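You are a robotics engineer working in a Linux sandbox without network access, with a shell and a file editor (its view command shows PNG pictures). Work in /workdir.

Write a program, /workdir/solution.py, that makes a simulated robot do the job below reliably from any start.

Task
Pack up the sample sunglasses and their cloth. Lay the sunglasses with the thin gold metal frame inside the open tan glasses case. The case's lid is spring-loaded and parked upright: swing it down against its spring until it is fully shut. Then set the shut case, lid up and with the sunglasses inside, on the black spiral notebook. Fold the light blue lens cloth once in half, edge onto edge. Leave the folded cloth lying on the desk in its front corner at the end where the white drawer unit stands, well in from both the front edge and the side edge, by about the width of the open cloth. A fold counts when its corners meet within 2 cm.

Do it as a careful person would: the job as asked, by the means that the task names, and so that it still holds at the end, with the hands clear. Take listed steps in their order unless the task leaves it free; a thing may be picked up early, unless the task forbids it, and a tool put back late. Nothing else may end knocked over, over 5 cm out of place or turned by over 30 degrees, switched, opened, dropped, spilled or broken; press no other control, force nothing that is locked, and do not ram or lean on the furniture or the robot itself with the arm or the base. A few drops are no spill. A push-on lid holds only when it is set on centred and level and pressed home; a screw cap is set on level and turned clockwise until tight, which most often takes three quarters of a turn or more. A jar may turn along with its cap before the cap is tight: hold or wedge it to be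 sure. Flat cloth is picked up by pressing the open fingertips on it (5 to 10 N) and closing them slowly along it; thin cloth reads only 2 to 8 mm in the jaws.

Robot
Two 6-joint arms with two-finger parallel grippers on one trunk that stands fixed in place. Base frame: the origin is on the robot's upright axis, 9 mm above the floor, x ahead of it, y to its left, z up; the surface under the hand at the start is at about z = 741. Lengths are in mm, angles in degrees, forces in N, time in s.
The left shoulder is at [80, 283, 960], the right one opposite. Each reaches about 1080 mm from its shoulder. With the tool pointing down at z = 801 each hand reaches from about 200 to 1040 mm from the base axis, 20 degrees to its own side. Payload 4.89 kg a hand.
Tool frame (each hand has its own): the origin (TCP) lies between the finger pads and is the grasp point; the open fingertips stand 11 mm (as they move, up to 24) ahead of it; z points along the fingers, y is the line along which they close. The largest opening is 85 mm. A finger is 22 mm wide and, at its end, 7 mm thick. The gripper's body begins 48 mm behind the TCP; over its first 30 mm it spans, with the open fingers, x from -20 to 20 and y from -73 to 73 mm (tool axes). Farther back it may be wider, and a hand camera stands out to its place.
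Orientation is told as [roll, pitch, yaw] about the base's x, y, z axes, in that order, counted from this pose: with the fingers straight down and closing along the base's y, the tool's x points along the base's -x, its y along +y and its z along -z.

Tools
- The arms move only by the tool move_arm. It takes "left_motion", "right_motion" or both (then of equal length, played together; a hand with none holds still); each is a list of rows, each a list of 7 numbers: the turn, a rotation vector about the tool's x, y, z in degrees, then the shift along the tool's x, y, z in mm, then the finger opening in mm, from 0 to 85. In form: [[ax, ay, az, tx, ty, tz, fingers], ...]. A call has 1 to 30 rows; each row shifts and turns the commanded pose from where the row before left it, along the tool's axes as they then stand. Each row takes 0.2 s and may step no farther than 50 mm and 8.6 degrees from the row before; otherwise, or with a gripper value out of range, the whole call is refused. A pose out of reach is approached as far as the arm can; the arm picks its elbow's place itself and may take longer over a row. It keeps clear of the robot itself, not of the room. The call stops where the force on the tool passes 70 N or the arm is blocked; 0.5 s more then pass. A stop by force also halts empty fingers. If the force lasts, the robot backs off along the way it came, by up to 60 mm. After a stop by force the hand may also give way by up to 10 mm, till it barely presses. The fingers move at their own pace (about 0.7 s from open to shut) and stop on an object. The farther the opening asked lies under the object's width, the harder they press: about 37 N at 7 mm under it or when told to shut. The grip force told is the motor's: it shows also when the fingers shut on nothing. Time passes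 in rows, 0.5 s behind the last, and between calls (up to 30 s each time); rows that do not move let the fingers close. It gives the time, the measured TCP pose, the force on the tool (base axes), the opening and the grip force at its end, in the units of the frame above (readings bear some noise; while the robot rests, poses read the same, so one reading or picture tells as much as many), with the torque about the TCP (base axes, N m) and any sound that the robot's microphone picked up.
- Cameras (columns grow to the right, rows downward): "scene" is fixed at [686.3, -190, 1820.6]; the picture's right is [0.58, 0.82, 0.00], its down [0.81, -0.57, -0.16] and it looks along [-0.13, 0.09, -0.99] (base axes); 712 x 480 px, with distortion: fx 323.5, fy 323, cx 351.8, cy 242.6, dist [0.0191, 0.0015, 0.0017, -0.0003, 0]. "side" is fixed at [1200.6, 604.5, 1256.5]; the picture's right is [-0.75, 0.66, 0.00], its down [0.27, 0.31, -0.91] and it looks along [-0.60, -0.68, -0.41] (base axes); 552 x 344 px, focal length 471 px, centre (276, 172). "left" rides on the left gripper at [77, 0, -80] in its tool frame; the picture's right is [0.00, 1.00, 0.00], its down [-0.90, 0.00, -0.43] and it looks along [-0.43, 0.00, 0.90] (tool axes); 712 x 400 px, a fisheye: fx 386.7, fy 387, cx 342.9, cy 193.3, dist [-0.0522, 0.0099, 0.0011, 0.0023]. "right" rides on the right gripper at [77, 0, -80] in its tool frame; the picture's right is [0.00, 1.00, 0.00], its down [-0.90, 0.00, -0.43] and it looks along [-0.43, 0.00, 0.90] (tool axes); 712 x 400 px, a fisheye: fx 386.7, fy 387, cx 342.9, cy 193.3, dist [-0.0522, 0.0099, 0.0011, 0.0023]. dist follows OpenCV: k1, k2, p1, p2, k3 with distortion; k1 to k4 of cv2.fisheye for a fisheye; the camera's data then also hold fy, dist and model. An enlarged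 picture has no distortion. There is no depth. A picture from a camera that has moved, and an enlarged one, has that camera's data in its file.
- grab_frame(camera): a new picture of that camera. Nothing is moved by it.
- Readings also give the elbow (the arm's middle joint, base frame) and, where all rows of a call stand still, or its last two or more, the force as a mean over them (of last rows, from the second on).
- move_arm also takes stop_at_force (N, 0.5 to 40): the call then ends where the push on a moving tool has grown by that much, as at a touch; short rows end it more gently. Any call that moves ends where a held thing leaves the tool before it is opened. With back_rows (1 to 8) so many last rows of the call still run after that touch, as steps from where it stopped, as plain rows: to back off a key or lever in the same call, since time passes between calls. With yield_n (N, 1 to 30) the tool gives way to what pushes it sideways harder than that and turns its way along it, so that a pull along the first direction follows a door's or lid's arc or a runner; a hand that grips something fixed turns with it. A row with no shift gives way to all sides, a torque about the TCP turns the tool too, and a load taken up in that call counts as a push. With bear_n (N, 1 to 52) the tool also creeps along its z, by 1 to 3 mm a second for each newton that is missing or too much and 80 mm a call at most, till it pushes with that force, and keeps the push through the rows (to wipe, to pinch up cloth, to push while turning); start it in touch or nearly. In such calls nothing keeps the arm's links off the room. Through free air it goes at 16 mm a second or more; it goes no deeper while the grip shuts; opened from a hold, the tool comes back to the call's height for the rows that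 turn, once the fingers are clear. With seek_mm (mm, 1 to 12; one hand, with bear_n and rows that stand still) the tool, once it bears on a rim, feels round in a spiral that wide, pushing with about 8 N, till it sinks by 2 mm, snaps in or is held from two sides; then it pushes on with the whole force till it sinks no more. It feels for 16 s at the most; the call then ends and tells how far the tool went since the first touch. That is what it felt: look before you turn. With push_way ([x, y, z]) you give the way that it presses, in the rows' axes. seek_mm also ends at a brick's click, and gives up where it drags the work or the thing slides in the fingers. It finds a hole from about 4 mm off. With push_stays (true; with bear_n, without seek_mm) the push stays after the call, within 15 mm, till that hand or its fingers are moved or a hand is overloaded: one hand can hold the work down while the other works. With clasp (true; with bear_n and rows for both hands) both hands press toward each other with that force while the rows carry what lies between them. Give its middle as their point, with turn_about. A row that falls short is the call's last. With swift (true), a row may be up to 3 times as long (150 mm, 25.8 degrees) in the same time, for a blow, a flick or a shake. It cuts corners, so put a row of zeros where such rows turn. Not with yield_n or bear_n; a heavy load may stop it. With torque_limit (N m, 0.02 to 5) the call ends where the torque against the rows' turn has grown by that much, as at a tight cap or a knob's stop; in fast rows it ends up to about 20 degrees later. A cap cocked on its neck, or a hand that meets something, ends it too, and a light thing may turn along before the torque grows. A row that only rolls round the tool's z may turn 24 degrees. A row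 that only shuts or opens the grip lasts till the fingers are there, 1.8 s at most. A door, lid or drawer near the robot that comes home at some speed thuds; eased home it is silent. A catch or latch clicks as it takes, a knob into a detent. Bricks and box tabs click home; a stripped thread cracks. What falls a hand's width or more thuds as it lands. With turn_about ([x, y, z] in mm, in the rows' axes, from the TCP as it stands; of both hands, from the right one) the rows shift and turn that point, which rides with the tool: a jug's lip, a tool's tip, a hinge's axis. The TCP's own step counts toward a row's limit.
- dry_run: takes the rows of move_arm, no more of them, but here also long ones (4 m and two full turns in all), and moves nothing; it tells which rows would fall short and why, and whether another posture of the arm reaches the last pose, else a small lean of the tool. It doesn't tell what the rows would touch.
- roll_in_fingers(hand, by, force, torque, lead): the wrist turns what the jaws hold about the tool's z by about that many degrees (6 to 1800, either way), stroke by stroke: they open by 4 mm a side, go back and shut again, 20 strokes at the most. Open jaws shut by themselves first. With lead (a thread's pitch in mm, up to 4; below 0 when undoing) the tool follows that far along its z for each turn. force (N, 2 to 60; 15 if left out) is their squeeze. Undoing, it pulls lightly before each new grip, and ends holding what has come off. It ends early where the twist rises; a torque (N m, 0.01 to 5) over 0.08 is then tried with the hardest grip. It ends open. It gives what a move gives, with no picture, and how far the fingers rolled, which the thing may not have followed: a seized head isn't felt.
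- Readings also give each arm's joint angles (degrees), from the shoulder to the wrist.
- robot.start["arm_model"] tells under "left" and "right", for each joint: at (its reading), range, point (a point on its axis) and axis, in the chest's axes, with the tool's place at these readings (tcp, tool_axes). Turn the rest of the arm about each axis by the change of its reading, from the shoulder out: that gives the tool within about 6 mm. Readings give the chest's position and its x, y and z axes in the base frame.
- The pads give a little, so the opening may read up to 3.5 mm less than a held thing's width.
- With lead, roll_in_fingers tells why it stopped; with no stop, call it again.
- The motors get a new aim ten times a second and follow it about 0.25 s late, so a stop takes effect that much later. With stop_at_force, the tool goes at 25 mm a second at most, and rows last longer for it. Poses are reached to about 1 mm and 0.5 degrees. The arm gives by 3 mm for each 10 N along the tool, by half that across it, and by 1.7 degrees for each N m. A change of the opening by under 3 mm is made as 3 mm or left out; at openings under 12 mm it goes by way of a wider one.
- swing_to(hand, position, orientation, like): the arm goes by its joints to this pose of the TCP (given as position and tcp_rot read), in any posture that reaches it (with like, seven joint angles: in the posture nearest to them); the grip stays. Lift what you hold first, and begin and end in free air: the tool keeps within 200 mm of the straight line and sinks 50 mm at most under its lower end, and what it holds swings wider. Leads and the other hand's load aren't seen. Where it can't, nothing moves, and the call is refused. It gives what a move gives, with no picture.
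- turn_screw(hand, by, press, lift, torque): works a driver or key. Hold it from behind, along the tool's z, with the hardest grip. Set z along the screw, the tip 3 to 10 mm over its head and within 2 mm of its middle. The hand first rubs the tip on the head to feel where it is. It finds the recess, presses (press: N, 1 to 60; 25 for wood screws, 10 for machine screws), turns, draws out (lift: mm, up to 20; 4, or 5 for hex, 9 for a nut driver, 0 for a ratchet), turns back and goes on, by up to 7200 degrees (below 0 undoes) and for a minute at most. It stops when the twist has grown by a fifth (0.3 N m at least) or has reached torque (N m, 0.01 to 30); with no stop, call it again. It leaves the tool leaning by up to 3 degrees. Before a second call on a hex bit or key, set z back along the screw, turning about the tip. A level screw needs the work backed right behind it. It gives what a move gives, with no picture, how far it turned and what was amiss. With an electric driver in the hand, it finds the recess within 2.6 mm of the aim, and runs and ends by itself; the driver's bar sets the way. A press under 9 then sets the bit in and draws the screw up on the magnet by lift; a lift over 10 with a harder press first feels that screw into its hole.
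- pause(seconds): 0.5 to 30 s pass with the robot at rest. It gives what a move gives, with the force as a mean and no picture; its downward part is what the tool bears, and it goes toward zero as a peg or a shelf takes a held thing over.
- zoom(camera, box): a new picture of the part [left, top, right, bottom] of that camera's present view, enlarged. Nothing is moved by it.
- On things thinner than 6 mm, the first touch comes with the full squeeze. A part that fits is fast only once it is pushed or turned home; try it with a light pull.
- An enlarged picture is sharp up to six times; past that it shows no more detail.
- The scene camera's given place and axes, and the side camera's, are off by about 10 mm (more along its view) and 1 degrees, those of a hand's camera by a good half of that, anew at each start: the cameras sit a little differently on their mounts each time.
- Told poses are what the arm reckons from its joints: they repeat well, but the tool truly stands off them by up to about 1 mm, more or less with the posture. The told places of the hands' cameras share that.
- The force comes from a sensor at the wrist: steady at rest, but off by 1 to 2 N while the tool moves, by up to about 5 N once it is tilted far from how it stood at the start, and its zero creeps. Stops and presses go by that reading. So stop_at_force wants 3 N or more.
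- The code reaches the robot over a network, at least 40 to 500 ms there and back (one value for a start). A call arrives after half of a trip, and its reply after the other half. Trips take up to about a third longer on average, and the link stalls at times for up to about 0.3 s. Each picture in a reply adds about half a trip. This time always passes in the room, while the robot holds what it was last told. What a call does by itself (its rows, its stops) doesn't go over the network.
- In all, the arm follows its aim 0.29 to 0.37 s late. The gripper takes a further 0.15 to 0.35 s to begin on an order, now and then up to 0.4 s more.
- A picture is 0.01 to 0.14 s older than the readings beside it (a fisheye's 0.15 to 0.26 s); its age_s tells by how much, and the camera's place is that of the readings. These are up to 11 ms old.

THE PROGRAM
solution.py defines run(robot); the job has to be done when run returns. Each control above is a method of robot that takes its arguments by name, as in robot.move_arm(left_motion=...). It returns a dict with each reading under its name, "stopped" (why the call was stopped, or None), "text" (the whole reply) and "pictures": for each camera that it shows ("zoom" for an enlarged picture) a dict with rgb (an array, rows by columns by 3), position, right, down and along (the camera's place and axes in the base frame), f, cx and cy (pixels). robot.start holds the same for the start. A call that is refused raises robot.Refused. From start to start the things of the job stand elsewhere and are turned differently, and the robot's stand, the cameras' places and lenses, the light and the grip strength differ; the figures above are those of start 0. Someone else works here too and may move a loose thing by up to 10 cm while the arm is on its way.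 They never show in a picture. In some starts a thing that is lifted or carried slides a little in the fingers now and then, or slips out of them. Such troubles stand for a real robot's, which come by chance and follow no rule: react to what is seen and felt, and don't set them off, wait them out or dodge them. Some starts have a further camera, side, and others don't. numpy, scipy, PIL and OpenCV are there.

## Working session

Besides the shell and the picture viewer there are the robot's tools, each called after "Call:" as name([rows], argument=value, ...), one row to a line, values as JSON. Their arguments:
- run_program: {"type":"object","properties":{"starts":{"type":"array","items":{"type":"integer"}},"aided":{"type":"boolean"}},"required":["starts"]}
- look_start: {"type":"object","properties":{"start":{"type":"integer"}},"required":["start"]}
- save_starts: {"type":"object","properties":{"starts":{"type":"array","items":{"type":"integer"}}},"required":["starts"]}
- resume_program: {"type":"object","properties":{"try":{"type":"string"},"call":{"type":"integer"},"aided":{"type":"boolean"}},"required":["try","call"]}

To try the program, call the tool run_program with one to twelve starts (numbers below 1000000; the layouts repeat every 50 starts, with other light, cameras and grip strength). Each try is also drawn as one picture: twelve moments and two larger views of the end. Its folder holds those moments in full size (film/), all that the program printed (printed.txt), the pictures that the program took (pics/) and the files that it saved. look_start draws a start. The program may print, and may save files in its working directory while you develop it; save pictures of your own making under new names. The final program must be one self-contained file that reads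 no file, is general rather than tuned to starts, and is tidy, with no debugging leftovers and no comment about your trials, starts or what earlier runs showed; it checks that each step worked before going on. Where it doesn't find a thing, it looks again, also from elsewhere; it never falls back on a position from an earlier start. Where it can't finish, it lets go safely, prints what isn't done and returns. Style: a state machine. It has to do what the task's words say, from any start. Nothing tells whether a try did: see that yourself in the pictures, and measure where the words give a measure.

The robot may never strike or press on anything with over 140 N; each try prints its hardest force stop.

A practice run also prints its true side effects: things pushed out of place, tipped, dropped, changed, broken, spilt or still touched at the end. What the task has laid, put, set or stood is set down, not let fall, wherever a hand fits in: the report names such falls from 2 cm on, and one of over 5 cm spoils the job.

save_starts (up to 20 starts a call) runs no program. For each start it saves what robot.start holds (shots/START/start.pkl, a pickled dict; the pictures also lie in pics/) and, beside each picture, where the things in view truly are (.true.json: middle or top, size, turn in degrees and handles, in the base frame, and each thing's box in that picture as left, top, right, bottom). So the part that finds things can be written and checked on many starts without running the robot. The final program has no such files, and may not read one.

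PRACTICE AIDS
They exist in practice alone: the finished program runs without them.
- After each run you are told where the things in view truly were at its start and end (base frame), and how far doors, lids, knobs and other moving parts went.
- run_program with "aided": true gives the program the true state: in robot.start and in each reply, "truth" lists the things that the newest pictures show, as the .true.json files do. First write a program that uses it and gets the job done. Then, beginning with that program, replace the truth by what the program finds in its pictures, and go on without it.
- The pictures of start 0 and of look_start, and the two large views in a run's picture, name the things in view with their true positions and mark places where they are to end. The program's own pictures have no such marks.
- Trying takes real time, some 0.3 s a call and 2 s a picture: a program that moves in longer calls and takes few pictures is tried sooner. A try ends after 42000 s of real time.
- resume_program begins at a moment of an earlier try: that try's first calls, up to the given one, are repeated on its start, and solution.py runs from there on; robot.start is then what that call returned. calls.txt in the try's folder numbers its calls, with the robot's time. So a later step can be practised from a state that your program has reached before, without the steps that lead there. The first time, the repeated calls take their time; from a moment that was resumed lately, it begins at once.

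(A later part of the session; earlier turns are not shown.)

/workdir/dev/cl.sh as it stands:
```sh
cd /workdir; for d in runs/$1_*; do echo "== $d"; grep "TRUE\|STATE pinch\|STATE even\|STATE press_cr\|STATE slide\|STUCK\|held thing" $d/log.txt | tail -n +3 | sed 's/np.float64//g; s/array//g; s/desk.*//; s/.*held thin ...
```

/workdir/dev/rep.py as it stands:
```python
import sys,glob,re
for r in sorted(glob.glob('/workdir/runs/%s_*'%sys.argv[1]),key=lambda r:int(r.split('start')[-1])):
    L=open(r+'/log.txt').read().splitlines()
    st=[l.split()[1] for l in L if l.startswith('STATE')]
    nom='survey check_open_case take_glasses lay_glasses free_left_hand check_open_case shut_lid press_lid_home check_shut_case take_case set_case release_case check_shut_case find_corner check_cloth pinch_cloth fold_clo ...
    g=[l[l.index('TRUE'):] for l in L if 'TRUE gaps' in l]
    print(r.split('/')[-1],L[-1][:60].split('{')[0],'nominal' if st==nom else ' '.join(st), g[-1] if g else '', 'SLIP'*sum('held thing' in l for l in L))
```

Call:
run_program(starts=[7000,100,120,136,125,103,107,113])

```text
start 7000: the program ran to its end; ended at 236 s after 113 calls; force stops 0; side effects: none; picture: runs/039_start7000/film.png
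truly, at the start (base frame, mm): gold sunglasses middle [586.0, 128.0, 762.0], turned 158.0 degrees; tan case top [567.0, 251.0, 748.0], turned -165.0 degrees; tan case lid middle [583.0, 192.0, 804.0], turned to 100.0 degrees (shut 0.0, open 100.0); tan glasses case middle [567.0, 251.0, 757.0], turned -165.0 degrees; notebook middle [522.0, -20.0, 752.0], turned 80.0 degrees; lens cloth middle [508.0, -211.0, 746.0], its own corners [[432.0, -138.0, 746.0], [435.0, -288.0, 746.0], [585.0, -284.0, 746.0], [581.0, -134.0, 746.0]], 100% lying open; desk right corner top [508.0, -216.0, 746.0], turned -92.0 degrees; gold sunglasses outer arm middle [570.0, 120.0, 749.0], turned to 1.2 degrees (shut 0.0, open 86.0); caliper slide middle [708.0, -156.0, 749.0], slid to 0.0 (shut 0.0, open 150.0); gold sunglasses inner arm middle [594.0, 113.0, 753.0], turned to -0.0 degrees (shut 0.0, open 86.0); caliper middle [702.0, -223.0, 748.0], turned -92.0 degrees; eraser middle [716.0, -50.0, 752.0], turned -22.0 degrees; black felt pen cap middle [778.0, 96.0, 753.0], turned -123.0 degrees; ruler roller middle [902.0, 195.0, 755.0], turned to 0.1 degrees (shut 0.0, open 360.0)
truly, at the end (base frame, mm): gold sunglasses middle [517.0, -22.0, 778.0], turned 171.0 degrees; tan case top [519.0, -18.0, 761.0], turned 170.0 degrees; tan case lid middle [519.0, -18.0, 796.0], turned to -0.0 degrees (shut 0.0, open 100.0); tan glasses case middle [519.0, -18.0, 770.0], turned 170.0 degrees; notebook middle [522.0, -20.0, 752.0], turned 80.0 degrees; lens cloth middle [507.0, -212.0, 748.0], its own corners [[540.0, -139.0, 747.0], [546.0, -282.0, 747.0], [546.0, -286.0, 746.0], [540.0, -136.0, 746.0]], 53% lying open; desk right corner top [508.0, -216.0, 746.0], turned -92.0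 degrees; caliper middle [702.0, -223.0, 748.0], turned -92.0 degrees; caliper slide middle [708.0, -156.0, 749.0], slid to 0.0 (shut 0.0, open 150.0)
truly, parts that move: tan case lid turns from 0 (shut) to 100 (open) degrees: 100 at the start, -0 to 100 on the way, -0 at the end; gold sunglasses outer arm turns from 0 (shut) to 86 (open) degrees: 1.2 at the start, 1.2 to 1.6 on the way, 1.3 at the end; caliper slide slides from 0 (shut) to 150 (open) mm: 0 at the start, 0 to 0 on the way, 0 at the end; gold sunglasses inner arm turns from 0 (shut) to 86 (open) degrees: -0 at the start, -0 to -0 on the way, -0 at the end; ruler roller turns from 0 (shut) to 360 (open) degrees: 0.1 at the start, 0.1 to 0.1 on the way, 0.1 at the end

start 100: the program ran to its end; ended at 203 s after 106 calls; force stops 0; side effects: none; picture: runs/039_start100/film.png
truly, at the start (base frame, mm): gold sunglasses middle [586.0, 128.0, 761.0], turned 158.0 degrees; tan case top [567.0, 251.0, 748.0], turned -165.0 degrees; tan case lid middle [583.0, 192.0, 804.0], turned to 100.0 degrees (shut 0.0, open 100.0); tan glasses case middle [567.0, 251.0, 756.0], turned -165.0 degrees; notebook middle [522.0, -20.0, 752.0], turned 80.0 degrees; lens cloth middle [508.0, -211.0, 746.0], its own corners [[432.0, -138.0, 746.0], [435.0, -288.0, 746.0], [585.0, -284.0, 746.0], [581.0, -134.0, 746.0]], 100% lying open; desk right corner top [508.0, -216.0, 745.0], turned -92.0 degrees; caliper slide middle [708.0, -156.0, 748.0], slid to 0.0 (shut 0.0, open 150.0); caliper middle [702.0, -223.0, 748.0], turned -92.0 degrees; eraser middle [716.0, -50.0, 752.0], turned -22.0 degrees; black felt pen middle [937.0, 435.0, 751.0], turned -51.0 degrees; sunglasses sketch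 middle [929.0, 538.0, 745.0], its own corners [[757.0, 577.0, 745.0], [847.0, 381.0, 745.0], [1101.0, 498.0, 745.0], [1010.0, 694.0, 746.0]], 100% lying open; gold sunglasses inner arm middle [594.0, 113.0, 753.0], turned to -0.0 degrees (shut 0.0, open 86.0); gold sunglasses outer arm middle [570.0, 120.0, 748.0], turned to 1.2 degrees (shut 0.0, open 86.0); ruler roller middle [902.0, 195.0, 754.0], turned to 0.1 degrees (shut 0.0, open 360.0); rolling ruler middle [920.0, 204.0, 756.0], turned -63.0 degrees
truly, at the end (base frame, mm): gold sunglasses middle [519.0, -21.0, 777.0], turned 173.0 degrees; tan case top [519.0, -19.0, 761.0], turned 170.0 degrees; tan case lid middle [519.0, -19.0, 795.0], turned to -0.0 degrees (shut 0.0, open 100.0); tan glasses case middle [519.0, -19.0, 769.0], turned 170.0 degrees; notebook middle [522.0, -20.0, 752.0], turned 80.0 degrees; lens cloth middle [502.0, -212.0, 747.0], its own corners [[534.0, -139.0, 746.0], [542.0, -280.0, 746.0], [542.0, -285.0, 746.0], [534.0, -135.0, 746.0]], 53% lying open; desk right corner top [508.0, -216.0, 745.0], turned -92.0 degrees; caliper middle [702.0, -223.0, 748.0], turned -92.0 degrees; caliper slide middle [708.0, -156.0, 748.0], slid to 0.0 (shut 0.0, open 150.0)
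truly, parts that move: tan case lid turns from 0 (shut) to 100 (open) degrees: 100 at the start, -0 to 100 on the way, -0 at the end; caliper slide slides from 0 (shut) to 150 (open) mm: 0 at the start, 0 to 0 on the way, 0 at the end; gold sunglasses inner arm turns from 0 (shut) to 86 (open) degrees: -0 at the start, -0 to -0 on the way, -0 at the end; gold sunglasses outer arm turns from 0 (shut) to 86 (open) degrees: 1.2 at the start, 1.2 to 1.6 on the way, 1.3 at the end; ruler roller turns from 0 (shut) to 360 (open) degrees: 0.1 at the start, 0.1 to 0.1 on the way, 0.1 at the end

start 120: the program ran to its end; ended at 192 s after 104 calls; force stops 0; side effects: none; picture: runs/039_start120/film.png
truly, at the start (base frame, mm): gold sunglasses middle [548.0, 243.0, 766.0], turned 2.0 degrees; tan case top [475.0, 400.0, 753.0], turned -158.0 degrees; tan case lid middle [498.0, 344.0, 808.0], turned to 100.0 degrees (shut 0.0, open 100.0); tan glasses case middle [475.0, 400.0, 761.0], turned -158.0 degrees; notebook middle [481.0, 58.0, 757.0], turned 135.0 degrees; lens cloth middle [492.0, -190.0, 750.0], its own corners [[416.0, -117.0, 750.0], [419.0, -267.0, 750.0], [569.0, -264.0, 750.0], [565.0, -114.0, 750.0]], 100% lying open; desk right corner top [492.0, -195.0, 750.0], turned -93.0 degrees; eraser middle [700.0, -30.0, 756.0], turned -23.0 degrees; caliper slide middle [692.0, -136.0, 753.0], slid to 0.0 (shut 0.0, open 150.0); gold sunglasses inner arm middle [534.0, 254.0, 758.0], turned to -0.0 degrees (shut 0.0, open 86.0); gold sunglasses outer arm middle [559.0, 257.0, 753.0], turned to 1.2 degrees (shut 0.0, open 86.0); caliper middle [686.0, -204.0, 753.0], turned -93.0 degrees; black felt pen cap middle [763.0,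 115.0, 757.0], turned -123.0 degrees
truly, at the end (base frame, mm): gold sunglasses middle [479.0, 56.0, 782.0], turned 46.0 degrees; tan case top [477.0, 57.0, 766.0], turned -135.0 degrees; tan case lid middle [477.0, 57.0, 800.0], turned to -0.0 degrees (shut 0.0, open 100.0); tan glasses case middle [477.0, 57.0, 774.0], turned -135.0 degrees; notebook middle [481.0, 58.0, 757.0], turned 135.0 degrees; lens cloth middle [486.0, -191.0, 752.0], its own corners [[521.0, -119.0, 751.0], [523.0, -262.0, 751.0], [523.0, -266.0, 750.0], [521.0, -116.0, 750.0]], 53% lying open; desk right corner top [492.0, -195.0, 750.0], turned -93.0 degrees; caliper middle [686.0, -204.0, 753.0], turned -93.0 degrees
truly, parts that move: tan case lid turns from 0 (shut) to 100 (open) degrees: 100 at the start, -0 to 100 on the way, -0 at the end; caliper slide slides from 0 (shut) to 150 (open) mm: 0 at the start, 0 to 0 on the way, 0 at the end; gold sunglasses inner arm turns from 0 (shut) to 86 (open) degrees: -0 at the start, -0 to -0 on the way, -0 at the end; gold sunglasses outer arm turns from 0 (shut) to 86 (open) degrees: 1.2 at the start, 1.1 to 1.6 on the way, 1.2 at the end; ruler roller turns from 0 (shut) to 360 (open) degrees: 0.1 at the start, 0.1 to 0.1 on the way, 0.1 at the end

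start 136: the program ran to its end; ended at 219 s after 106 calls; force stops 0; side effects: none; picture: runs/039_start136/film.png
truly, at the start (base frame, mm): gold sunglasses middle [501.0, 256.0, 767.0], turned 83.0 degrees; tan case top [491.0, 419.0, 753.0], turned -159.0 degrees; tan case lid middle [512.0, 362.0, 809.0], turned to 100.0 degrees (shut 0.0, open 100.0); tan glasses case middle [491.0, 419.0, 762.0], turned -159.0 degrees; notebook middle [470.0, 53.0, 757.0], turned 79.0 degrees; lens cloth middle [458.0, -189.0, 751.0], its own corners [[375.0, -123.0, 751.0], [391.0, -272.0, 751.0], [540.0, -255.0, 751.0], [524.0, -106.0, 751.0]], 100% lying open; desk right corner top [458.0, -194.0, 751.0], turned -88.0 degrees; eraser middle [651.0, -11.0, 757.0], turned -18.0 degrees; sunglasses sketch middle [814.0, 592.0, 751.0], its own corners [[640.0, 617.0, 751.0], [746.0, 429.0, 751.0], [989.0, 567.0, 751.0], [883.0, 755.0, 751.0]], 100% lying open; caliper slide middle [652.0, -118.0, 754.0], slid to 0.0 (shut 0.0, open 150.0); black felt pen middle [832.0, 490.0, 756.0], turned -46.0 degrees; caliper middle [652.0, -185.0, 753.0], turned -88.0 degrees; gold sunglasses outer arm middle [489.0, 270.0, 753.0], turned to 1.2 degrees (shut 0.0, open 86.0); black felt pen cap middle [700.0, 139.0, 757.0], turned -118.0 degrees; gold sunglasses inner arm middle [488.0, 245.0, 758.0], turned to -0.0 degrees (shut 0.0, open 86.0); ruler roller middle [816.0, 248.0, 760.0], turned to 0.1 degrees (shut 0.0, open 360.0)
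truly, at the end (base frame, mm): gold sunglasses middle [469.0, 53.0, 782.0], turned -10.0 degrees; tan case top [471.0, 55.0, 766.0], turned 169.0 degrees; tan case lid middle [471.0, 55.0, 801.0], turned to -0.0 degrees (shut 0.0, open 100.0); tan glasses case middle [471.0, 55.0, 775.0], turned 169.0 degrees; notebook middle [470.0, 53.0, 757.0], turned 79.0 degrees; lens cloth middle [455.0, -191.0, 753.0], its own corners [[484.0, -116.0, 751.0], [499.0, -258.0, 751.0], [500.0, -261.0, 751.0], [483.0, -112.0, 751.0]], 53% lying open; desk right corner top [458.0, -194.0, 751.0], turned -88.0 degrees; caliper middle [652.0, -185.0, 753.0], turned -88.0 degrees; gold sunglasses outer arm middle [483.0, 65.0, 769.0], turned to 1.2 degrees (shut 0.0, open 86.0); caliper slide middle [652.0, -118.0, 754.0], slid to 0.0 (shut 0.0, open 150.0)
truly, parts that move: tan case lid turns from 0 (shut) to 100 (open) degrees: 100 at the start, -0 to 100 on the way, -0 at the end; caliper slide slides from 0 (shut) to 150 (open) mm: 0 at the start, 0 to 0 on the way, 0 at the end; gold sunglasses outer arm turns from 0 (shut) to 86 (open) degrees: 1.2 at the start, 1.2 to 1.6 on the way, 1.2 at the end; gold sunglasses inner arm turns from 0 (shut) to 86 (open) degrees: -0 at the start, -0 to -0 on the way, -0 at the end; ruler roller turns from 0 (shut) to 360 (open) degrees: 0.1 at the start, 0.1 to 0.1 on the way, 0.1 at the end

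start 125: the program ran to its end; ended at 275 s after 134 calls; force stops 0; side effects: none; picture: runs/039_start125/film.png
truly, at the start (base frame, mm): gold sunglasses middle [492.0, 150.0, 764.0], turned -179.0 degrees; tan case top [357.0, 286.0, 750.0], turned -162.0 degrees; tan case lid middle [376.0, 228.0, 806.0], turned to 100.0 degrees (shut 0.0, open 100.0); tan glasses case middle [357.0, 286.0, 759.0], turned -162.0 degrees; notebook middle [398.0, 28.0, 754.0], turned -93.0 degrees; lens cloth middle [463.0, -158.0, 748.0], its own corners [[385.0, -86.0, 748.0], [392.0, -236.0, 748.0], [541.0, -229.0, 748.0], [534.0, -79.0, 748.0]], 100% lying open; desk right corner top [463.0, -163.0, 748.0], turned -91.0 degrees; caliper slide middle [661.0, -99.0, 751.0], slid to 0.0 (shut 0.0, open 150.0); eraser middle [667.0, 8.0, 754.0], turned -21.0 degrees; caliper middle [657.0, -166.0, 750.0], turned -91.0 degrees; gold sunglasses inner arm middle [505.0, 139.0, 755.0], turned to -0.0 degrees (shut 0.0, open 86.0); gold sunglasses outer arm middle [480.0, 136.0, 750.0], turned to 1.2 degrees (shut 0.0, open 86.0); black felt pen cap middle [726.0, 154.0, 754.0], turned -122.0 degrees; ruler roller middle [848.0, 256.0, 757.0], turned to 0.1 degrees (shut 0.0, open 360.0); rolling ruler middle [866.0, 266.0, 758.0], turned -62.0 degrees; black felt pen middle [879.0, 497.0, 753.0], turned -50.0 degrees
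truly, at the end (base frame, mm): gold sunglasses middle [395.0, 39.0, 782.0], turned 174.0 degrees; tan case top [394.0, 26.0, 763.0], turned 177.0 degrees; tan case lid middle [394.0, 26.0, 798.0], turned to -0.0 degrees (shut 0.0, open 100.0); tan glasses case middle [394.0, 26.0, 772.0], turned 177.0 degrees; notebook middle [398.0, 28.0, 754.0], turned -93.0 degrees; lens cloth middle [459.0, -159.0, 750.0], its own corners [[490.0, -85.0, 749.0], [500.0, -228.0, 749.0], [500.0, -231.0, 748.0], [490.0, -82.0, 748.0]], 53% lying open; desk right corner top [463.0, -163.0, 748.0], turned -91.0 degrees; caliper middle [657.0, -166.0, 750.0], turned -91.0 degrees
truly, parts that move: tan case lid turns from 0 (shut) to 100 (open) degrees: 100 at the start, -0 to 100 on the way, -0 at the end; caliper slide slides from 0 (shut) to 150 (open) mm: 0 at the start, 0 to 0 on the way, 0 at the end; gold sunglasses inner arm turns from 0 (shut) to 86 (open) degrees: -0 at the start, -0 to 8.6 on the way, 0.2 at the end; gold sunglasses outer arm turns from 0 (shut) to 86 (open) degrees: 1.2 at the start, 1.2 to 21.5 on the way, 9.3 at the end; ruler roller turns from 0 (shut) to 360 (open) degrees: 0.1 at the start, 0.1 to 0.1 on the way, 0.1 at the end

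start 103: the program ran to its end; ended at 198 s after 101 calls; force stops 0; side effects: none; picture: runs/039_start103/film.png
truly, at the start (base frame, mm): gold sunglasses middle [347.0, 315.0, 766.0], turned -122.0 degrees; tan case top [541.0, 215.0, 752.0], turned -141.0 degrees; tan case lid middle [580.0, 168.0, 808.0], turned to 100.0 degrees (shut 0.0, open 100.0); tan glasses case middle [541.0, 215.0, 761.0], turned -141.0 degrees; notebook middle [452.0, -24.0, 756.0], turned 74.0 degrees; lens cloth middle [446.0, -207.0, 750.0], its own corners [[374.0, -130.0, 750.0], [369.0, -279.0, 750.0], [518.0, -285.0, 750.0], [524.0, -135.0, 750.0]], 100% lying open; desk right corner top [446.0, -212.0, 750.0], turned -96.0 degrees; caliper slide middle [648.0, -165.0, 753.0], slid to 0.0 (shut 0.0, open 150.0); caliper middle [639.0, -232.0, 752.0], turned -96.0 degrees; eraser middle [663.0, -59.0, 756.0], turned -26.0 degrees; gold sunglasses inner arm middle [363.0, 320.0, 757.0], turned to -0.0 degrees (shut 0.0, open 86.0); gold sunglasses outer arm middle [352.0, 298.0, 752.0], turned to 1.2 degrees (shut 0.0, open 86.0); black felt pen cap middle [734.0, 82.0, 756.0], turned -126.0 degrees; black felt pen middle [914.0, 411.0, 755.0], turned -55.0 degrees; ruler roller middle [864.0, 173.0, 759.0], turned to 0.1 degrees (shut 0.0, open 360.0); rolling ruler middle [883.0, 182.0, 760.0], turned -67.0 degrees
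truly, at the end (base frame, mm): gold sunglasses middle [454.0, -23.0, 781.0], turned 166.0 degrees; tan case top [451.0, -22.0, 765.0], turned 164.0 degrees; tan case lid middle [451.0, -22.0, 800.0], turned to -0.0 degrees (shut 0.0, open 100.0); tan glasses case middle [451.0, -22.0, 774.0], turned 164.0 degrees; notebook middle [452.0, -24.0, 756.0], turned 74.0 degrees; lens cloth middle [441.0, -208.0, 752.0], its own corners [[480.0, -137.0, 750.0], [475.0, -281.0, 750.0], [475.0, -284.0, 750.0], [480.0, -134.0, 750.0]], 53% lying open; desk right corner top [446.0, -212.0, 750.0], turned -96.0 degrees; caliper middle [639.0, -232.0, 752.0], turned -96.0 degrees; caliper slide middle [648.0, -165.0, 753.0], slid to 0.0 (shut 0.0, open 150.0)
truly, parts that move: tan case lid turns from 0 (shut) to 100 (open) degrees: 100 at the start, -0 to 100 on the way, -0 at the end; caliper slide slides from 0 (shut) to 150 (open) mm: 0 at the start, 0 to 0 on the way, 0 at the end; gold sunglasses inner arm turns from 0 (shut) to 86 (open) degrees: -0 at the start, -0 to -0 on the way, -0 at the end; gold sunglasses outer arm turns from 0 (shut) to 86 (open) degrees: 1.2 at the start, 1.2 to 1.7 on the way, 1.3 at the end; ruler roller turns from 0 (shut) to 360 (open) degrees: 0.1 at the start, 0.1 to 0.1 on the way, 0.1 at the end

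start 107: the program ran to its end; ended at 212 s after 102 calls; force stops 0; side effects: none; picture: runs/039_start107/film.png
truly, at the start (base frame, mm): gold sunglasses middle [453.0, 368.0, 759.0], turned -151.0 degrees; tan case top [559.0, 194.0, 745.0], turned -137.0 degrees; tan case lid middle [600.0, 149.0, 801.0], turned to 100.0 degrees (shut 0.0, open 100.0); tan glasses case middle [559.0, 194.0, 754.0], turned -137.0 degrees; notebook middle [409.0, -27.0, 749.0], turned 6.0 degrees; lens cloth middle [491.0, -234.0, 743.0], its own corners [[414.0, -161.0, 743.0], [419.0, -311.0, 743.0], [568.0, -307.0, 743.0], [564.0, -157.0, 743.0]], 100% lying open; desk right corner top [491.0, -239.0, 743.0], turned -92.0 degrees; caliper middle [685.0, -246.0, 745.0], turned -92.0 degrees; caliper slide middle [690.0, -178.0, 746.0], slid to 0.0 (shut 0.0, open 150.0); eraser middle [698.0, -72.0, 749.0], turned -22.0 degrees; gold sunglasses inner arm middle [470.0, 365.0, 750.0], turned to -0.0 degrees (shut 0.0, open 86.0); gold sunglasses outer arm middle [449.0, 350.0, 745.0], turned to 1.2 degrees (shut 0.0, open 86.0); black felt pen cap middle [760.0, 74.0, 749.0], turned -122.0 degrees; ruler roller middle [883.0, 173.0, 752.0], turned to 0.1 degrees (shut 0.0, open 360.0); rolling ruler middle [902.0, 182.0, 753.0], turned -63.0 degrees; black felt pen middle [918.0, 413.0, 748.0], turned -51.0 degrees
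truly, at the end (base frame, mm): gold sunglasses middle [412.0, -29.0, 774.0], turned -83.0 degrees; tan case top [411.0, -29.0, 758.0], turned -85.0 degrees; tan case lid middle [411.0, -29.0, 793.0], turned to -0.0 degrees (shut 0.0, open 100.0); tan glasses case middle [411.0, -29.0, 767.0], turned -85.0 degrees; notebook middle [409.0, -27.0, 749.0], turned 6.0 degrees; lens cloth middle [487.0, -235.0, 745.0], its own corners [[519.0, -162.0, 743.0], [526.0, -304.0, 743.0], [527.0, -309.0, 743.0], [519.0, -159.0, 743.0]], 52% lying open; desk right corner top [491.0, -239.0, 743.0], turned -92.0 degrees; caliper middle [685.0, -246.0, 745.0], turned -92.0 degrees; caliper slide middle [690.0, -178.0, 746.0], slid to 0.0 (shut 0.0, open 150.0)
truly, parts that move: tan case lid turns from 0 (shut) to 100 (open) degrees: 100 at the start, -0 to 100 on the way, -0 at the end; caliper slide slides from 0 (shut) to 150 (open) mm: 0 at the start, 0 to 0 on the way, 0 at the end; gold sunglasses inner arm turns from 0 (shut) to 86 (open) degrees: -0 at the start, -0 to -0 on the way, -0 at the end; gold sunglasses outer arm turns from 0 (shut) to 86 (open) degrees: 1.2 at the start, 1.2 to 1.5 on the way, 1.2 at the end; ruler roller turns from 0 (shut) to 360 (open) degrees: 0.1 at the start, 0.1 to 0.1 on the way, 0.1 at the end

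start 113: the program ran to its end; ended at 250 s after 117 calls; force stops 0; side effects: none; picture: runs/039_start113/film.png
truly, at the start (base frame, mm): gold sunglasses middle [385.0, 271.0, 768.0], turned -159.0 degrees; tan case top [564.0, 285.0, 754.0], turned -128.0 degrees; tan case lid middle [612.0, 247.0, 810.0], turned to 100.0 degrees (shut 0.0, open 100.0); tan glasses case middle [564.0, 285.0, 763.0], turned -128.0 degrees; notebook middle [509.0, 15.0, 758.0], turned -97.0 degrees; lens cloth middle [495.0, -217.0, 752.0], its own corners [[419.0, -142.0, 752.0], [421.0, -292.0, 752.0], [571.0, -291.0, 752.0], [569.0, -141.0, 752.0]], 100% lying open; desk right corner top [495.0, -222.0, 752.0], turned -94.0 degrees; gold sunglasses inner arm middle [401.0, 265.0, 759.0], turned to -0.0 degrees (shut 0.0, open 86.0); caliper slide middle [695.0, -166.0, 755.0], slid to 0.0 (shut 0.0, open 150.0); caliper middle [688.0, -233.0, 754.0], turned -94.0 degrees; gold sunglasses outer arm middle [379.0, 254.0, 754.0], turned to 1.2 degrees (shut 0.0, open 86.0); eraser middle [705.0, -60.0, 758.0], turned -24.0 degrees
truly, at the end (base frame, mm): gold sunglasses middle [500.0, 5.0, 783.0], turned 170.0 degrees; tan case top [508.0, 13.0, 767.0], turned 174.0 degrees; tan case lid middle [508.0, 13.0, 802.0], turned to -0.0 degrees (shut 0.0, open 100.0); tan glasses case middle [508.0, 13.0, 776.0], turned 174.0 degrees; notebook middle [509.0, 15.0, 758.0], turned -97.0 degrees; lens cloth middle [491.0, -219.0, 754.0], its own corners [[525.0, -145.0, 752.0], [529.0, -290.0, 760.0], [529.0, -293.0, 752.0], [525.0, -143.0, 752.0]], 52% lying open; desk right corner top [495.0, -222.0, 752.0], turned -94.0 degrees; caliper middle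 [688.0, -233.0, 754.0], turned -94.0 degrees; caliper slide middle [695.0, -166.0, 755.0], slid to 0.0 (shut 0.0, open 150.0)
truly, parts that move: tan case lid turns from 0 (shut) to 100 (open) degrees: 100 at the start, -0 to 100 on the way, -0 at the end; gold sunglasses inner arm turns from 0 (shut) to 86 (open) degrees: -0 at the start, -0 to 0.5 on the way, -0 at the end; caliper slide slides from 0 (shut) to 150 (open) mm: 0 at the start, 0 to 0 on the way, 0 at the end; gold sunglasses outer arm turns from 0 (shut) to 86 (open) degrees: 1.2 at the start, 1.1 to 2.6 on the way, 1.3 at the end; ruler roller turns from 0 (shut) to 360 (open) degrees: 0.1 at the start, 0.1 to 0.1 on the way, 0.1 at the end
```

```bash
cd /workdir && python3 dev/rep.py 039; grep -v "   pic" runs/039_start125/log.txt | sed 's/np.float64//g' | cut -c1-190 | sed -n '14,110p'
```

```text
039_start100 END 203.2  nominal  
039_start103 END 197.5  nominal  
039_start107 END 212.3  nominal  
039_start113 END 249.8  survey check_open_case take_glasses lay_glasses free_left_hand check_open_case nudge_glasses check_open_case centre_glasses check_open_case shut_lid press_lid_home check_shut_case take_case set_case release_case check_shut_case find_corner check_cloth pinch_cloth fold_cloth release_cloth check_cloth check_corners check_cloth check_corners check_shut_case  SLIP
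039_start120 END 192.4  nominal  
039_start125 END 274.8  survey check_open_case take_glasses lay_glasses lay_glasses free_left_hand check_open_case take_glasses lay_glasses free_left_hand check_open_case centre_glasses check_open_case shut_lid press_lid_home check_shut_case take_case set_case release_case check_shut_case find_corner check_cloth pinch_cloth fold_cloth release_cloth check_cloth check_corners check_shut_case  SLIP
039_start136 END 219.4  nominal  
039_start7000 END 235.8  nominal  
STATE check_open_case desk 747.7 None 
  34.8 l [408.0, 284.9, 968.9] [-0.1, 17.0, 0.3] F [0.5, 0.9, -0.6] open 85.1 0.1  
   find open case [357.2 285.4 747.7] -162.2 score 1.00 
STATE take_glasses desk 747.7 100 
  37.6 l [542.2, 148.8, 968.3] [0.2, 17.1, -0.2] F [0.0, 0.9, -0.4] open 85.1 0.1  
   find gold sunglasses [491.7 149.7 747.7] -179.5 score 0.96 
  41.0 l [462.3, 149.7, 899.9] [0.0, 0.0, 0.8] F [0.2, 0.3, 0.0] open 54.4 0.1  
   find gold sunglasses [490.5 149.7 747.7] -179.4 score 0.91 
  46.2 l [462.1, 149.5, 814.0] [0.0, 0.0, 0.2] F [0.0, 0.4, -0.1] open 54.4 0.2 {'stop_at_force': 6} 
   find gold sunglasses [491.  149.4 747.7] -179.8 score 0.91 
  47.9 l [462.3, 149.4, 815.7] [0.0, 0.0, 0.3] F [-0.4, 0.4, 0.1] open 54.4 0.1  
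  53.9 l [462.4, 149.4, 767.9] [0.0, 0.0, 0.3] F [-0.1, -0.2, 0.9] open 54.4 0.2 {'stop_at_force': 3} stopped in row 26 (left hand): the force on the tool changed by as muc
   cal (array([-2.7,  3.5,  6.5, -0.1,  0.4, -0.6]), (748.7242601327506), 214) true z None
   cal (array([ 1.1, -0.1, -9.9, -0.1,  0.1,  0.1]), (748.724915925442), 345) true z None
  56.7 l [462.1, 149.5, 775.5] [0.0, 0.0, 0.2] F [-0.3, 0.1, -0.4] open 54.4 0.0  
  59.8 l [461.6, 149.4, 775.5] [0.0, 0.0, 0.3] F [0.0, 0.2, 0.0] open 34.4 17.8  
  61.9 l [461.9, 149.7, 811.3] [0.0, 0.0, 0.3] F [0.5, 0.5, -0.8] open 34.4 17.9  
STATE lay_glasses desk 748.7 100 Hold(yaw=(0.4854844003695007), roll=0, pitch=0, lens=-1, away=-1)
  67.5 l [427.9, 326.8, 813.2] [-10.0, -0.4, 18.0] F [0.8, 0.0, -0.5] open 37.1 1.8  stopped in row 23 (left hand): the held thing left the tool; the comma
STATE lay_glasses desk 748.7 100 Hold(yaw=(0.4854844003695007), roll=0, pitch=0, lens=-1, away=-1)
  71.0 l [326.7, 284.0, 814.1] [-10.0, -0.3, 18.0] F [-0.3, 0.7, -0.2] open 32.0 0.0  
STATE free_left_hand desk 748.7 100 
  73.1 l [326.9, 284.1, 814.1] [-9.9, 0.0, 18.0] F [0.1, 0.6, -0.6] open 41.9 0.1  
  75.2 l [323.8, 289.4, 848.3] [-9.9, 0.0, 18.0] F [0.0, 0.0, 0.1] open 41.9 0.1  
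  76.7 l [321.8, 297.8, 897.6] [-9.9, 0.0, 18.0] F [-0.7, 0.3, -0.8] open 41.9 0.1  
STATE check_open_case desk 748.7 100 
  78.8 l [407.3, 285.7, 969.2] [-0.1, 16.7, -0.2] F [0.1, 0.6, -0.2] open 85.1 0.1  
   find open case [348.9 283.1 748.7] -160.7 score 0.96 
   frame ('[433.9 292.1 748.7] 23.0 score 0.00 ', array([133.7,  59.7]), array([147.6,  47.7])) None
STATE take_glasses desk 748.7 100 
  81.0 l [407.1, 288.7, 969.9] [-0.1, 17.2, -0.1] F [0.5, 0.5, 0.0] open 85.1 0.0  
   find gold sunglasses None
   frame ('[439.8 294.1 748.7] 22.9 score 0.00 ', array([145.7,  60.5]), array([160.8,  48.4])) None
  83.4 l [489.9, 294.0, 969.8] [-0.1, 17.2, -0.1] F [0.0, 0.8, -0.5] open 85.1 0.2  
   find gold sunglasses None
   frame ('[436.6 291.4 748.7] 23.1 score 0.00 ', array([146.9,  65.1]), array([157.1,  50.8])) None
  87.1 l [459.9, 311.4, 900.1] [-9.9, 0.1, 23.4] F [-0.3, -0.1, 0.3] open 54.4 0.0  
  91.8 l [460.0, 310.7, 814.5] [-10.1, -0.3, 23.0] F [-0.4, 0.5, 0.1] open 54.4 0.0 {'stop_at_force': 6} 
  92.9 l [460.0, 310.7, 814.5] [-9.8, 0.2, 23.0] F [0.0, 0.0, 0.6] open 54.4 0.0  
  97.2 l [462.2, 305.5, 786.4] [-10.1, -0.2, 23.0] F [-0.4, 0.4, -0.3] open 54.4 0.1 {'stop_at_force': 3} stopped in row 18 (left hand): the force on the tool changed by as muc
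  98.3 l [461.3, 307.2, 787.8] [-10.1, -0.2, 23.0] F [-0.1, 0.1, 0.3] open 54.4 0.0  
  101.4 l [461.4, 307.2, 787.9] [-9.8, 0.3, 23.0] F [0.0, 0.3, 0.1] open 32.3 0.1  
  103.5 l [461.4, 307.2, 787.9] [-9.8, 0.3, 23.0] F [-0.1, 0.5, 0.0] open 28.5 0.0  
  105.7 l [461.4, 307.2, 787.9] [-9.8, 0.3, 23.0] F [0.0, 0.3, -0.1] open 24.3 0.0  
  107.8 l [461.4, 307.2, 787.8] [-9.8, 0.3, 23.0] F [0.4, 0.2, 0.0] open 18.4 0.1  
  109.5 l [461.4, 307.2, 787.8] [-9.8, 0.3, 23.0] F [0.1, 0.0, 0.0] open 17.9 17.2  
  111.6 l [461.8, 307.4, 823.8] [-9.8, 0.2, 23.0] F [-0.4, 0.1, -0.6] open 17.9 16.8  
STATE lay_glasses desk 748.7 100 Hold(yaw=(23.085134506225586), roll=-10, pitch=0, lens=1, away=-1)
  115.0 l [372.3, 302.8, 826.3] [-10.1, -0.2, 19.3] F [-0.1, 0.0, 0.0] open 17.9 16.9  
   fit 70 moved [-2.2 -0.1] -1.1 score 0.90
  116.6 l [375.4, 302.7, 821.8] [-10.1, -0.2, 18.3] F [-0.4, 0.0, -0.3] open 17.9 16.4  
  121.0 l [376.9, 297.0, 790.3] [-10.1, -0.2, 18.3] F [0.1, 0.4, 0.2] open 17.9 16.7 {'stop_at_force': 3} stopped in row 19 (left hand): the force on the tool changed by as muc
STATE free_left_hand desk 748.7 100 
  123.2 l [376.9, 297.0, 790.3] [-10.0, 0.1, 17.9] F [-0.3, 0.3, 0.2] open 27.5 0.0  
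  125.3 l [374.9, 302.9, 824.6] [-10.0, 0.1, 17.9] F [0.2, 0.9, -0.2] open 27.5 0.1  
  126.8 l [372.5, 311.4, 874.1] [-10.0, 0.1, 17.9] F [-0.2, 0.6, -0.2] open 27.5 0.0  
STATE check_open_case desk 748.7 100 
  128.0 l [372.0, 311.7, 899.0] [-10.0, 0.0, 17.9] F [-0.1, 0.2, 0.1] open 27.5 0.0  
  130.1 l [402.4, 284.2, 969.2] [0.0, 17.2, 0.1] F [0.3, 0.6, -0.5] open 85.1 0.0  
   find open case [349.3 282.7 748.7] -161.2 score 0.95 
   frame ('[355.1 273.3 748.7] 19.9 score 0.00 ', array([149.6,  42.2]), array([76.6, 31.1])) None
STATE centre_glasses desk 748.7 100 
  134.4 l [354.5, 272.4, 828.9] [0.0, 0.1, -71.2] F [-0.5, 0.2, 0.1] open 60.5 0.1  
  138.3 l [355.0, 271.9, 803.1] [0.0, 0.1, -71.2] F [0.1, 0.6, 0.1] open 60.5 1.0 {'stop_at_force': 3} stopped in row 16 (left hand): the force on the tool changed by as muc
  140.8 l [349.3, 281.9, 802.9] [0.0, -0.1, -72.1] F [0.3, 0.3, 0.2] open 60.5 0.3 {'bear_n': 2} 
STATE check_open_case desk 748.7 100 
  142.6 l [348.9, 281.9, 898.7] [0.1, -0.1, -72.1] F [0.1, 0.4, -0.2] open 60.5 0.0  
  146.1 l [400.0, 282.5, 969.5] [-0.2, 16.9, -0.4] F [0.3, 1.1, -1.0] open 85.1 0.0  
   find open case [349.2 282.5 748.7] -161.2 score 0.97 
   frame ('[349.3 282.9 748.7] 17.5 score 0.00 ', array([149.5,  42.3]), array([74.7, 21.8])) None
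STATE shut_lid desk 748.7 100 
  150.1 l [369.8, 222.3, 896.8] [0.1, 0.0, -71.4] F [0.1, 0.8, 0.0] open 40.3 0.1  
   fit 121 moved [ 0.6 -0.2] 0.1 score 0.94
  151.8 l [369.4, 221.2, 881.2] [-0.4, 0.2, -70.9] F [0.1, 0.4, -0.2] open 40.3 0.0  
  154.4 l [369.6, 221.2, 868.4] [0.1, 0.1, -70.8] F [-0.4, 0.5, -0.1] open 40.3 0.1 {'stop_at_force': 3} stopped in row 9 (left hand): the force on the tool changed by as much
  160.9 l [346.6, 288.3, 861.8] [0.0, 0.0, -71.3] F [0.0, -0.1, 0.3] open 40.3 0.1 {'bear_n': 5} 
  166.5 l [341.0, 305.2, 812.1] [0.0, 0.0, -71.4] F [0.2, 0.3, 0.9] open 40.3 0.0 {'stop_at_force': 8} stopped in row 24 (left hand): the force on the tool changed by as muc
      SOUND ['click'] True
STATE press_lid_home desk 748.7 100 
  167.8 l [341.2, 305.2, 820.2] [0.1, 0.0, -71.4] F [-0.1, 0.5, -1.1] open 40.3 0.1  
  169.8 l [341.1, 305.1, 812.1] [0.0, 0.0, -71.4] F [-0.3, 0.2, 0.6] open 40.3 0.1 {'stop_at_force': 3} stopped in row 6 (left hand): the force on the tool changed by as much
STATE check_shut_case desk 748.7 100 
  171.5 l [340.9, 305.2, 899.8] [0.1, 0.0, -71.3] F [-0.1, 0.4, 0.0] open 40.3 0.0  
  175.1 l [450.3, 27.0, 969.3] [-0.3, 17.0, -0.2] F [0.0, 0.6, -0.4] open 85.1 0.1  
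   find shut case None
   find notebook [398.5  25.9 748.7] -3.1 score 0.94 
  178.4 l [398.3, 282.1, 970.4] [0.0, 17.1, 0.1] F [0.3, 0.9, 0.0] open 85.1 0.2  
   find shut case [347.4 277.8 748.7] 19.2 score 0.79 
   find shut case None
STATE take_case desk 748.7 100 
  183.4 r [398.9, -204.6, 1079.9] [0.1, -25.1, 89.9] F [0.2, 0.0, 0.1] open 85.1 0.0  
  185.5 l [347.5, 278.4, 913.4] [0.0, 0.3, 19.1] F [0.3, 0.2, -0.4] open 85.1 0.0  
   find shut case [349.2 279.2 748.7] 20.0 score 0.96 
  188.1 l [349.5, 279.5, 828.2] [0.2, -0.4, 20.0] F [0.1, 0.6, 0.3] open 85.1 0.1  
   find shut case [351.2 280.9 748.7] 19.9 score 0.94 
  189.9 l [351.6, 280.5, 813.3] [-0.1, 0.3, 20.0] F [-0.7, 0.3, 0.2] open 85.1 0.0  
  193.6 l [351.6, 280.4, 772.6] [0.1, -0.1, 20.0] F [0.3, 0.3, -0.1] open 85.1 0.0 {'stop_at_force': 5} 
```

View /workdir/runs/039_start125/film.png

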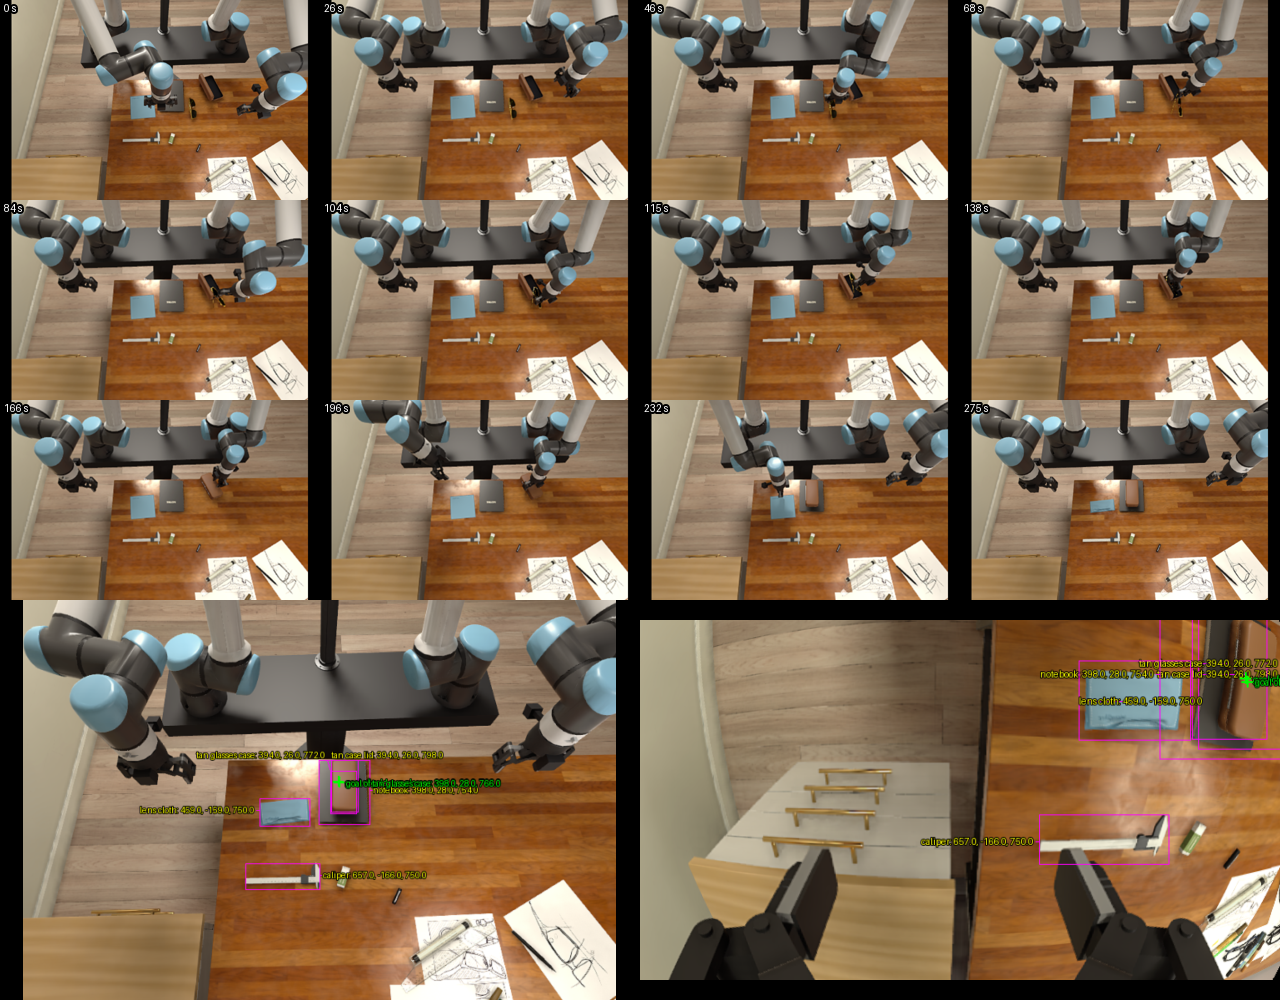

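```bash
cd /workdir && grep -h "held thing" runs/*/log.txt | cut -c1-170 | tail -30; grep -h "held thing" runs/039_start125/calls.txt | head -3; grep -v "   pic" runs/039_start113/log.txt | sed 's/np.float64//g' | cut -c1-190 | sed -n '32,62p'
```

```text
31.8 l [525.4, 233.0, 893.4] [-9.4, 0.2, 39.1] F [-0.1, 0.5, 1.1] T [-0.05, 0.01, -0.01] open 19.1 0.0 stopped in row 9 (left hand): the held thing left the tool;  
31.8 l [455.1, 363.3, 881.4] [-0.2, 0.1, 28.9] F [0.0, 0.4, -0.1] T [-0.06, 0.01, -0.01] open 18.9 0.1 stopped in row 6 (left hand): the held thing left the tool;  
  78.7 l [502.3, 484.6, 817.4] [-9.9, 0.1, 43.0] F [0.6, -0.2, -0.4] open 22.8 0.1  stopped in row 18 (left hand): the held thing left the tool; the comma
  62.5 l [431.9, 297.6, 817.3] [-5.1, -0.3, 63.7] F [-0.3, 0.7, -0.2] open 32.0 0.2  stopped in row 8 (left hand): the held thing left the tool; the comman
  101.0 l [440.9, 278.7, 787.5] [-11.8, -0.3, 10.7] F [0.0, 0.0, 2.6] open 19.6 0.0  stopped in row 4 (left hand): the held thing left the tool; the comman
  103.5 l [441.0, 278.8, 788.0] [-11.7, -0.3, 10.7] F [-0.1, -0.6, 1.7] open 16.5 1.0  stopped in row 4 (left hand): the held thing left the tool; the comman
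  122.4 l [446.5, 551.0, 783.7] [0.0, -0.6, -85.1] F [-0.1, -0.1, 2.0] open 13.2 13.3  stopped in row 4 (left hand): the held thing left the tool; the comman
  212.2 l [469.7, 559.8, 783.1] [-0.1, 0.3, -82.0] F [0.3, -0.5, 0.3] open 18.9 0.1  stopped in row 4 (left hand): the held thing left the tool; the comman
  214.1 l [469.6, 559.9, 782.7] [-0.1, 0.3, -82.0] F [0.3, -0.5, 0.0] open 21.9 0.1  stopped in row 4 (left hand): the held thing left the tool; the comman
  300.1 l [498.4, 565.6, 783.1] [0.2, -0.2, -89.7] F [0.2, -0.5, 0.1] open 27.9 0.1  stopped in row 6 (left hand): the held thing left the tool; the comman
  303.8 l [498.2, 566.0, 783.2] [0.1, 0.0, -89.7] F [0.3, -0.6, 0.2] open 27.3 0.1  stopped in row 4 (left hand): the held thing left the tool; the comman
  305.5 l [498.3, 566.3, 783.7] [0.0, 0.1, -89.7] F [0.8, -0.9, 2.9] open 22.8 0.1  stopped in row 4 (left hand): the held thing left the tool; the comman
  308.0 l [498.5, 566.2, 785.4] [-0.2, 0.2, -89.6] F [0.0, -0.8, 2.0] open 15.9 0.1  stopped in row 4 (left hand): the held thing left the tool; the comman
  353.1 l [504.2, 579.3, 782.5] [0.1, -0.1, -74.2] F [0.3, -0.5, 0.4] open 30.0 0.0  stopped in row 4 (left hand): the held thing left the tool; the comman
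  356.2 l [503.0, 578.6, 785.8] [-0.4, 0.1, -73.9] F [-1.4, -2.8, 5.7] open 11.1 6.2  stopped in row 4 (left hand): the held thing left the tool; the comman
  103.7 l [515.5, 381.2, 812.4] [-10.1, -0.1, 62.8] F [0.9, 0.2, 2.3] open 22.4 18.0 {'stop_at_force': 3} stopped in row 13 (left hand): the held thing left the tool; the
  59.5 l [430.6, 377.8, 814.1] [-5.3, -0.4, 34.7] F [0.0, -0.1, -0.2] open 32.5 0.1  stopped in row 11 (left hand): the held thing left the tool; the comma
  70.3 l [464.1, 455.2, 811.7] [-7.8, 0.2, 47.0] F [-0.8, -1.4, 0.7] open 31.8 0.0  stopped in row 13 (left hand): the held thing left the tool; the comma
  105.8 l [458.9, 419.2, 816.4] [0.3, 0.0, 24.5] F [-0.6, -0.9, 0.0] open 25.5 21.7  stopped in row 4 (left hand): the held thing left the tool; the comman
  65.5 l [540.0, 266.5, 818.4] [-10.2, 0.0, 51.6] F [0.0, 0.2, 0.4] open 32.0 0.0  stopped in row 14 (left hand): the held thing left the tool; the comma
  67.5 l [427.9, 326.8, 813.2] [-10.0, -0.4, 18.0] F [0.8, 0.0, -0.5] open 37.1 1.8  stopped in row 23 (left hand): the held thing left the tool; the comma
  65.5 l [540.0, 266.5, 818.4] [-10.2, 0.0, 51.6] F [0.0, 0.2, 0.4] open 32.0 0.0  stopped in row 14 (left hand): the held thing left the tool; the comma
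STATE free_left_hand desk 752.8 100 
  67.2 l [539.9, 266.3, 818.3] [-10.2, 0.0, 51.6] F [-0.1, 0.3, 0.3] open 42.0 0.1  
  69.3 l [534.8, 270.3, 853.2] [-10.3, 0.0, 51.6] F [0.3, 0.3, 0.4] open 42.0 0.0  
  70.8 l [528.7, 275.4, 902.5] [-10.3, 0.0, 51.6] F [0.0, -0.1, -0.2] open 42.0 0.1  
STATE check_open_case desk 752.8 100 
  73.7 l [613.1, 284.7, 973.7] [0.1, 16.9, 0.2] F [0.3, 0.7, 0.0] open 85.2 0.1  
   find open case [565.1 282.9 752.8] -127.9 score 0.97 
   frame ('[565.1 256.6 752.8] 30.0 score 0.00 ', array([144.8,  25.5]), array([86.6, 43.9])) None
STATE nudge_glasses desk 752.8 100 
  77.5 l [502.4, 223.0, 851.3] [35.0, 0.0, -37.9] F [1.1, -0.1, 0.8] open 60.4 0.0  
  84.4 l [520.9, 246.5, 819.6] [34.9, 0.0, -37.9] F [1.8, -0.2, 0.8] open 60.4 0.1 {'stop_at_force': 4} 
  87.7 l [520.1, 244.1, 851.5] [35.0, 0.1, -37.9] F [1.9, 0.2, 0.3] open 60.4 0.0 {'stop_at_force': 4} 
STATE check_open_case desk 752.8 100 
  89.2 l [520.1, 244.1, 903.0] [34.9, 0.1, -38.0] F [0.8, -0.6, 0.5] open 60.4 0.1  
  92.2 l [615.2, 283.5, 974.1] [-0.2, 17.1, -0.2] F [-0.4, 1.2, 0.1] open 85.2 0.0  
   find open case [564.9 282.7 752.8] -128.0 score 0.93 
   frame ('[574.6 268.9 752.8] 28.1 score 0.00 ', array([146.4,  29.2]), array([73.1, 44.6])) None
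STATE centre_glasses desk 752.8 100 
  95.4 l [574.3, 269.6, 832.3] [0.3, 0.2, -38.0] F [-0.1, 0.3, 0.9] open 60.4 0.2  
  98.9 l [574.4, 270.0, 809.9] [0.0, -0.1, -37.9] F [0.2, 0.6, 1.0] open 60.4 0.2 {'stop_at_force': 3} stopped in row 14 (left hand): the force on the tool changed by as muc
  102.0 l [564.5, 283.3, 809.8] [0.0, -0.4, -14.0] F [-0.1, 0.4, 0.6] open 60.4 0.1 {'bear_n': 2} 
STATE check_open_case desk 752.8 100 
  103.7 l [564.6, 283.0, 902.4] [0.0, -0.1, -14.1] F [0.5, 0.3, 0.2] open 60.4 0.1  
  105.8 l [614.9, 283.3, 973.5] [0.0, 17.0, 0.0] F [-0.4, 0.9, 0.3] open 85.2 0.0  
   find open case [564.7 282.4 752.8] -127.9 score 0.99 
   frame ('[567.5 272.9 752.8] 47.1 score 0.00 ', array([142.6,  39.4]), array([77.5, 31.2])) None
STATE shut_lid desk 752.8 100 
  108.8 l [616.5, 242.4, 901.3] [0.0, -0.1, -37.6] F [0.2, 0.5, 0.5] open 40.0 0.2  
   fit 120 moved [0.3 0.5] 0.1 score 0.90
  110.5 l [615.1, 242.6, 885.0] [0.0, -0.1, -38.1] F [0.6, 0.9, 0.2] open 40.0 0.0  
```

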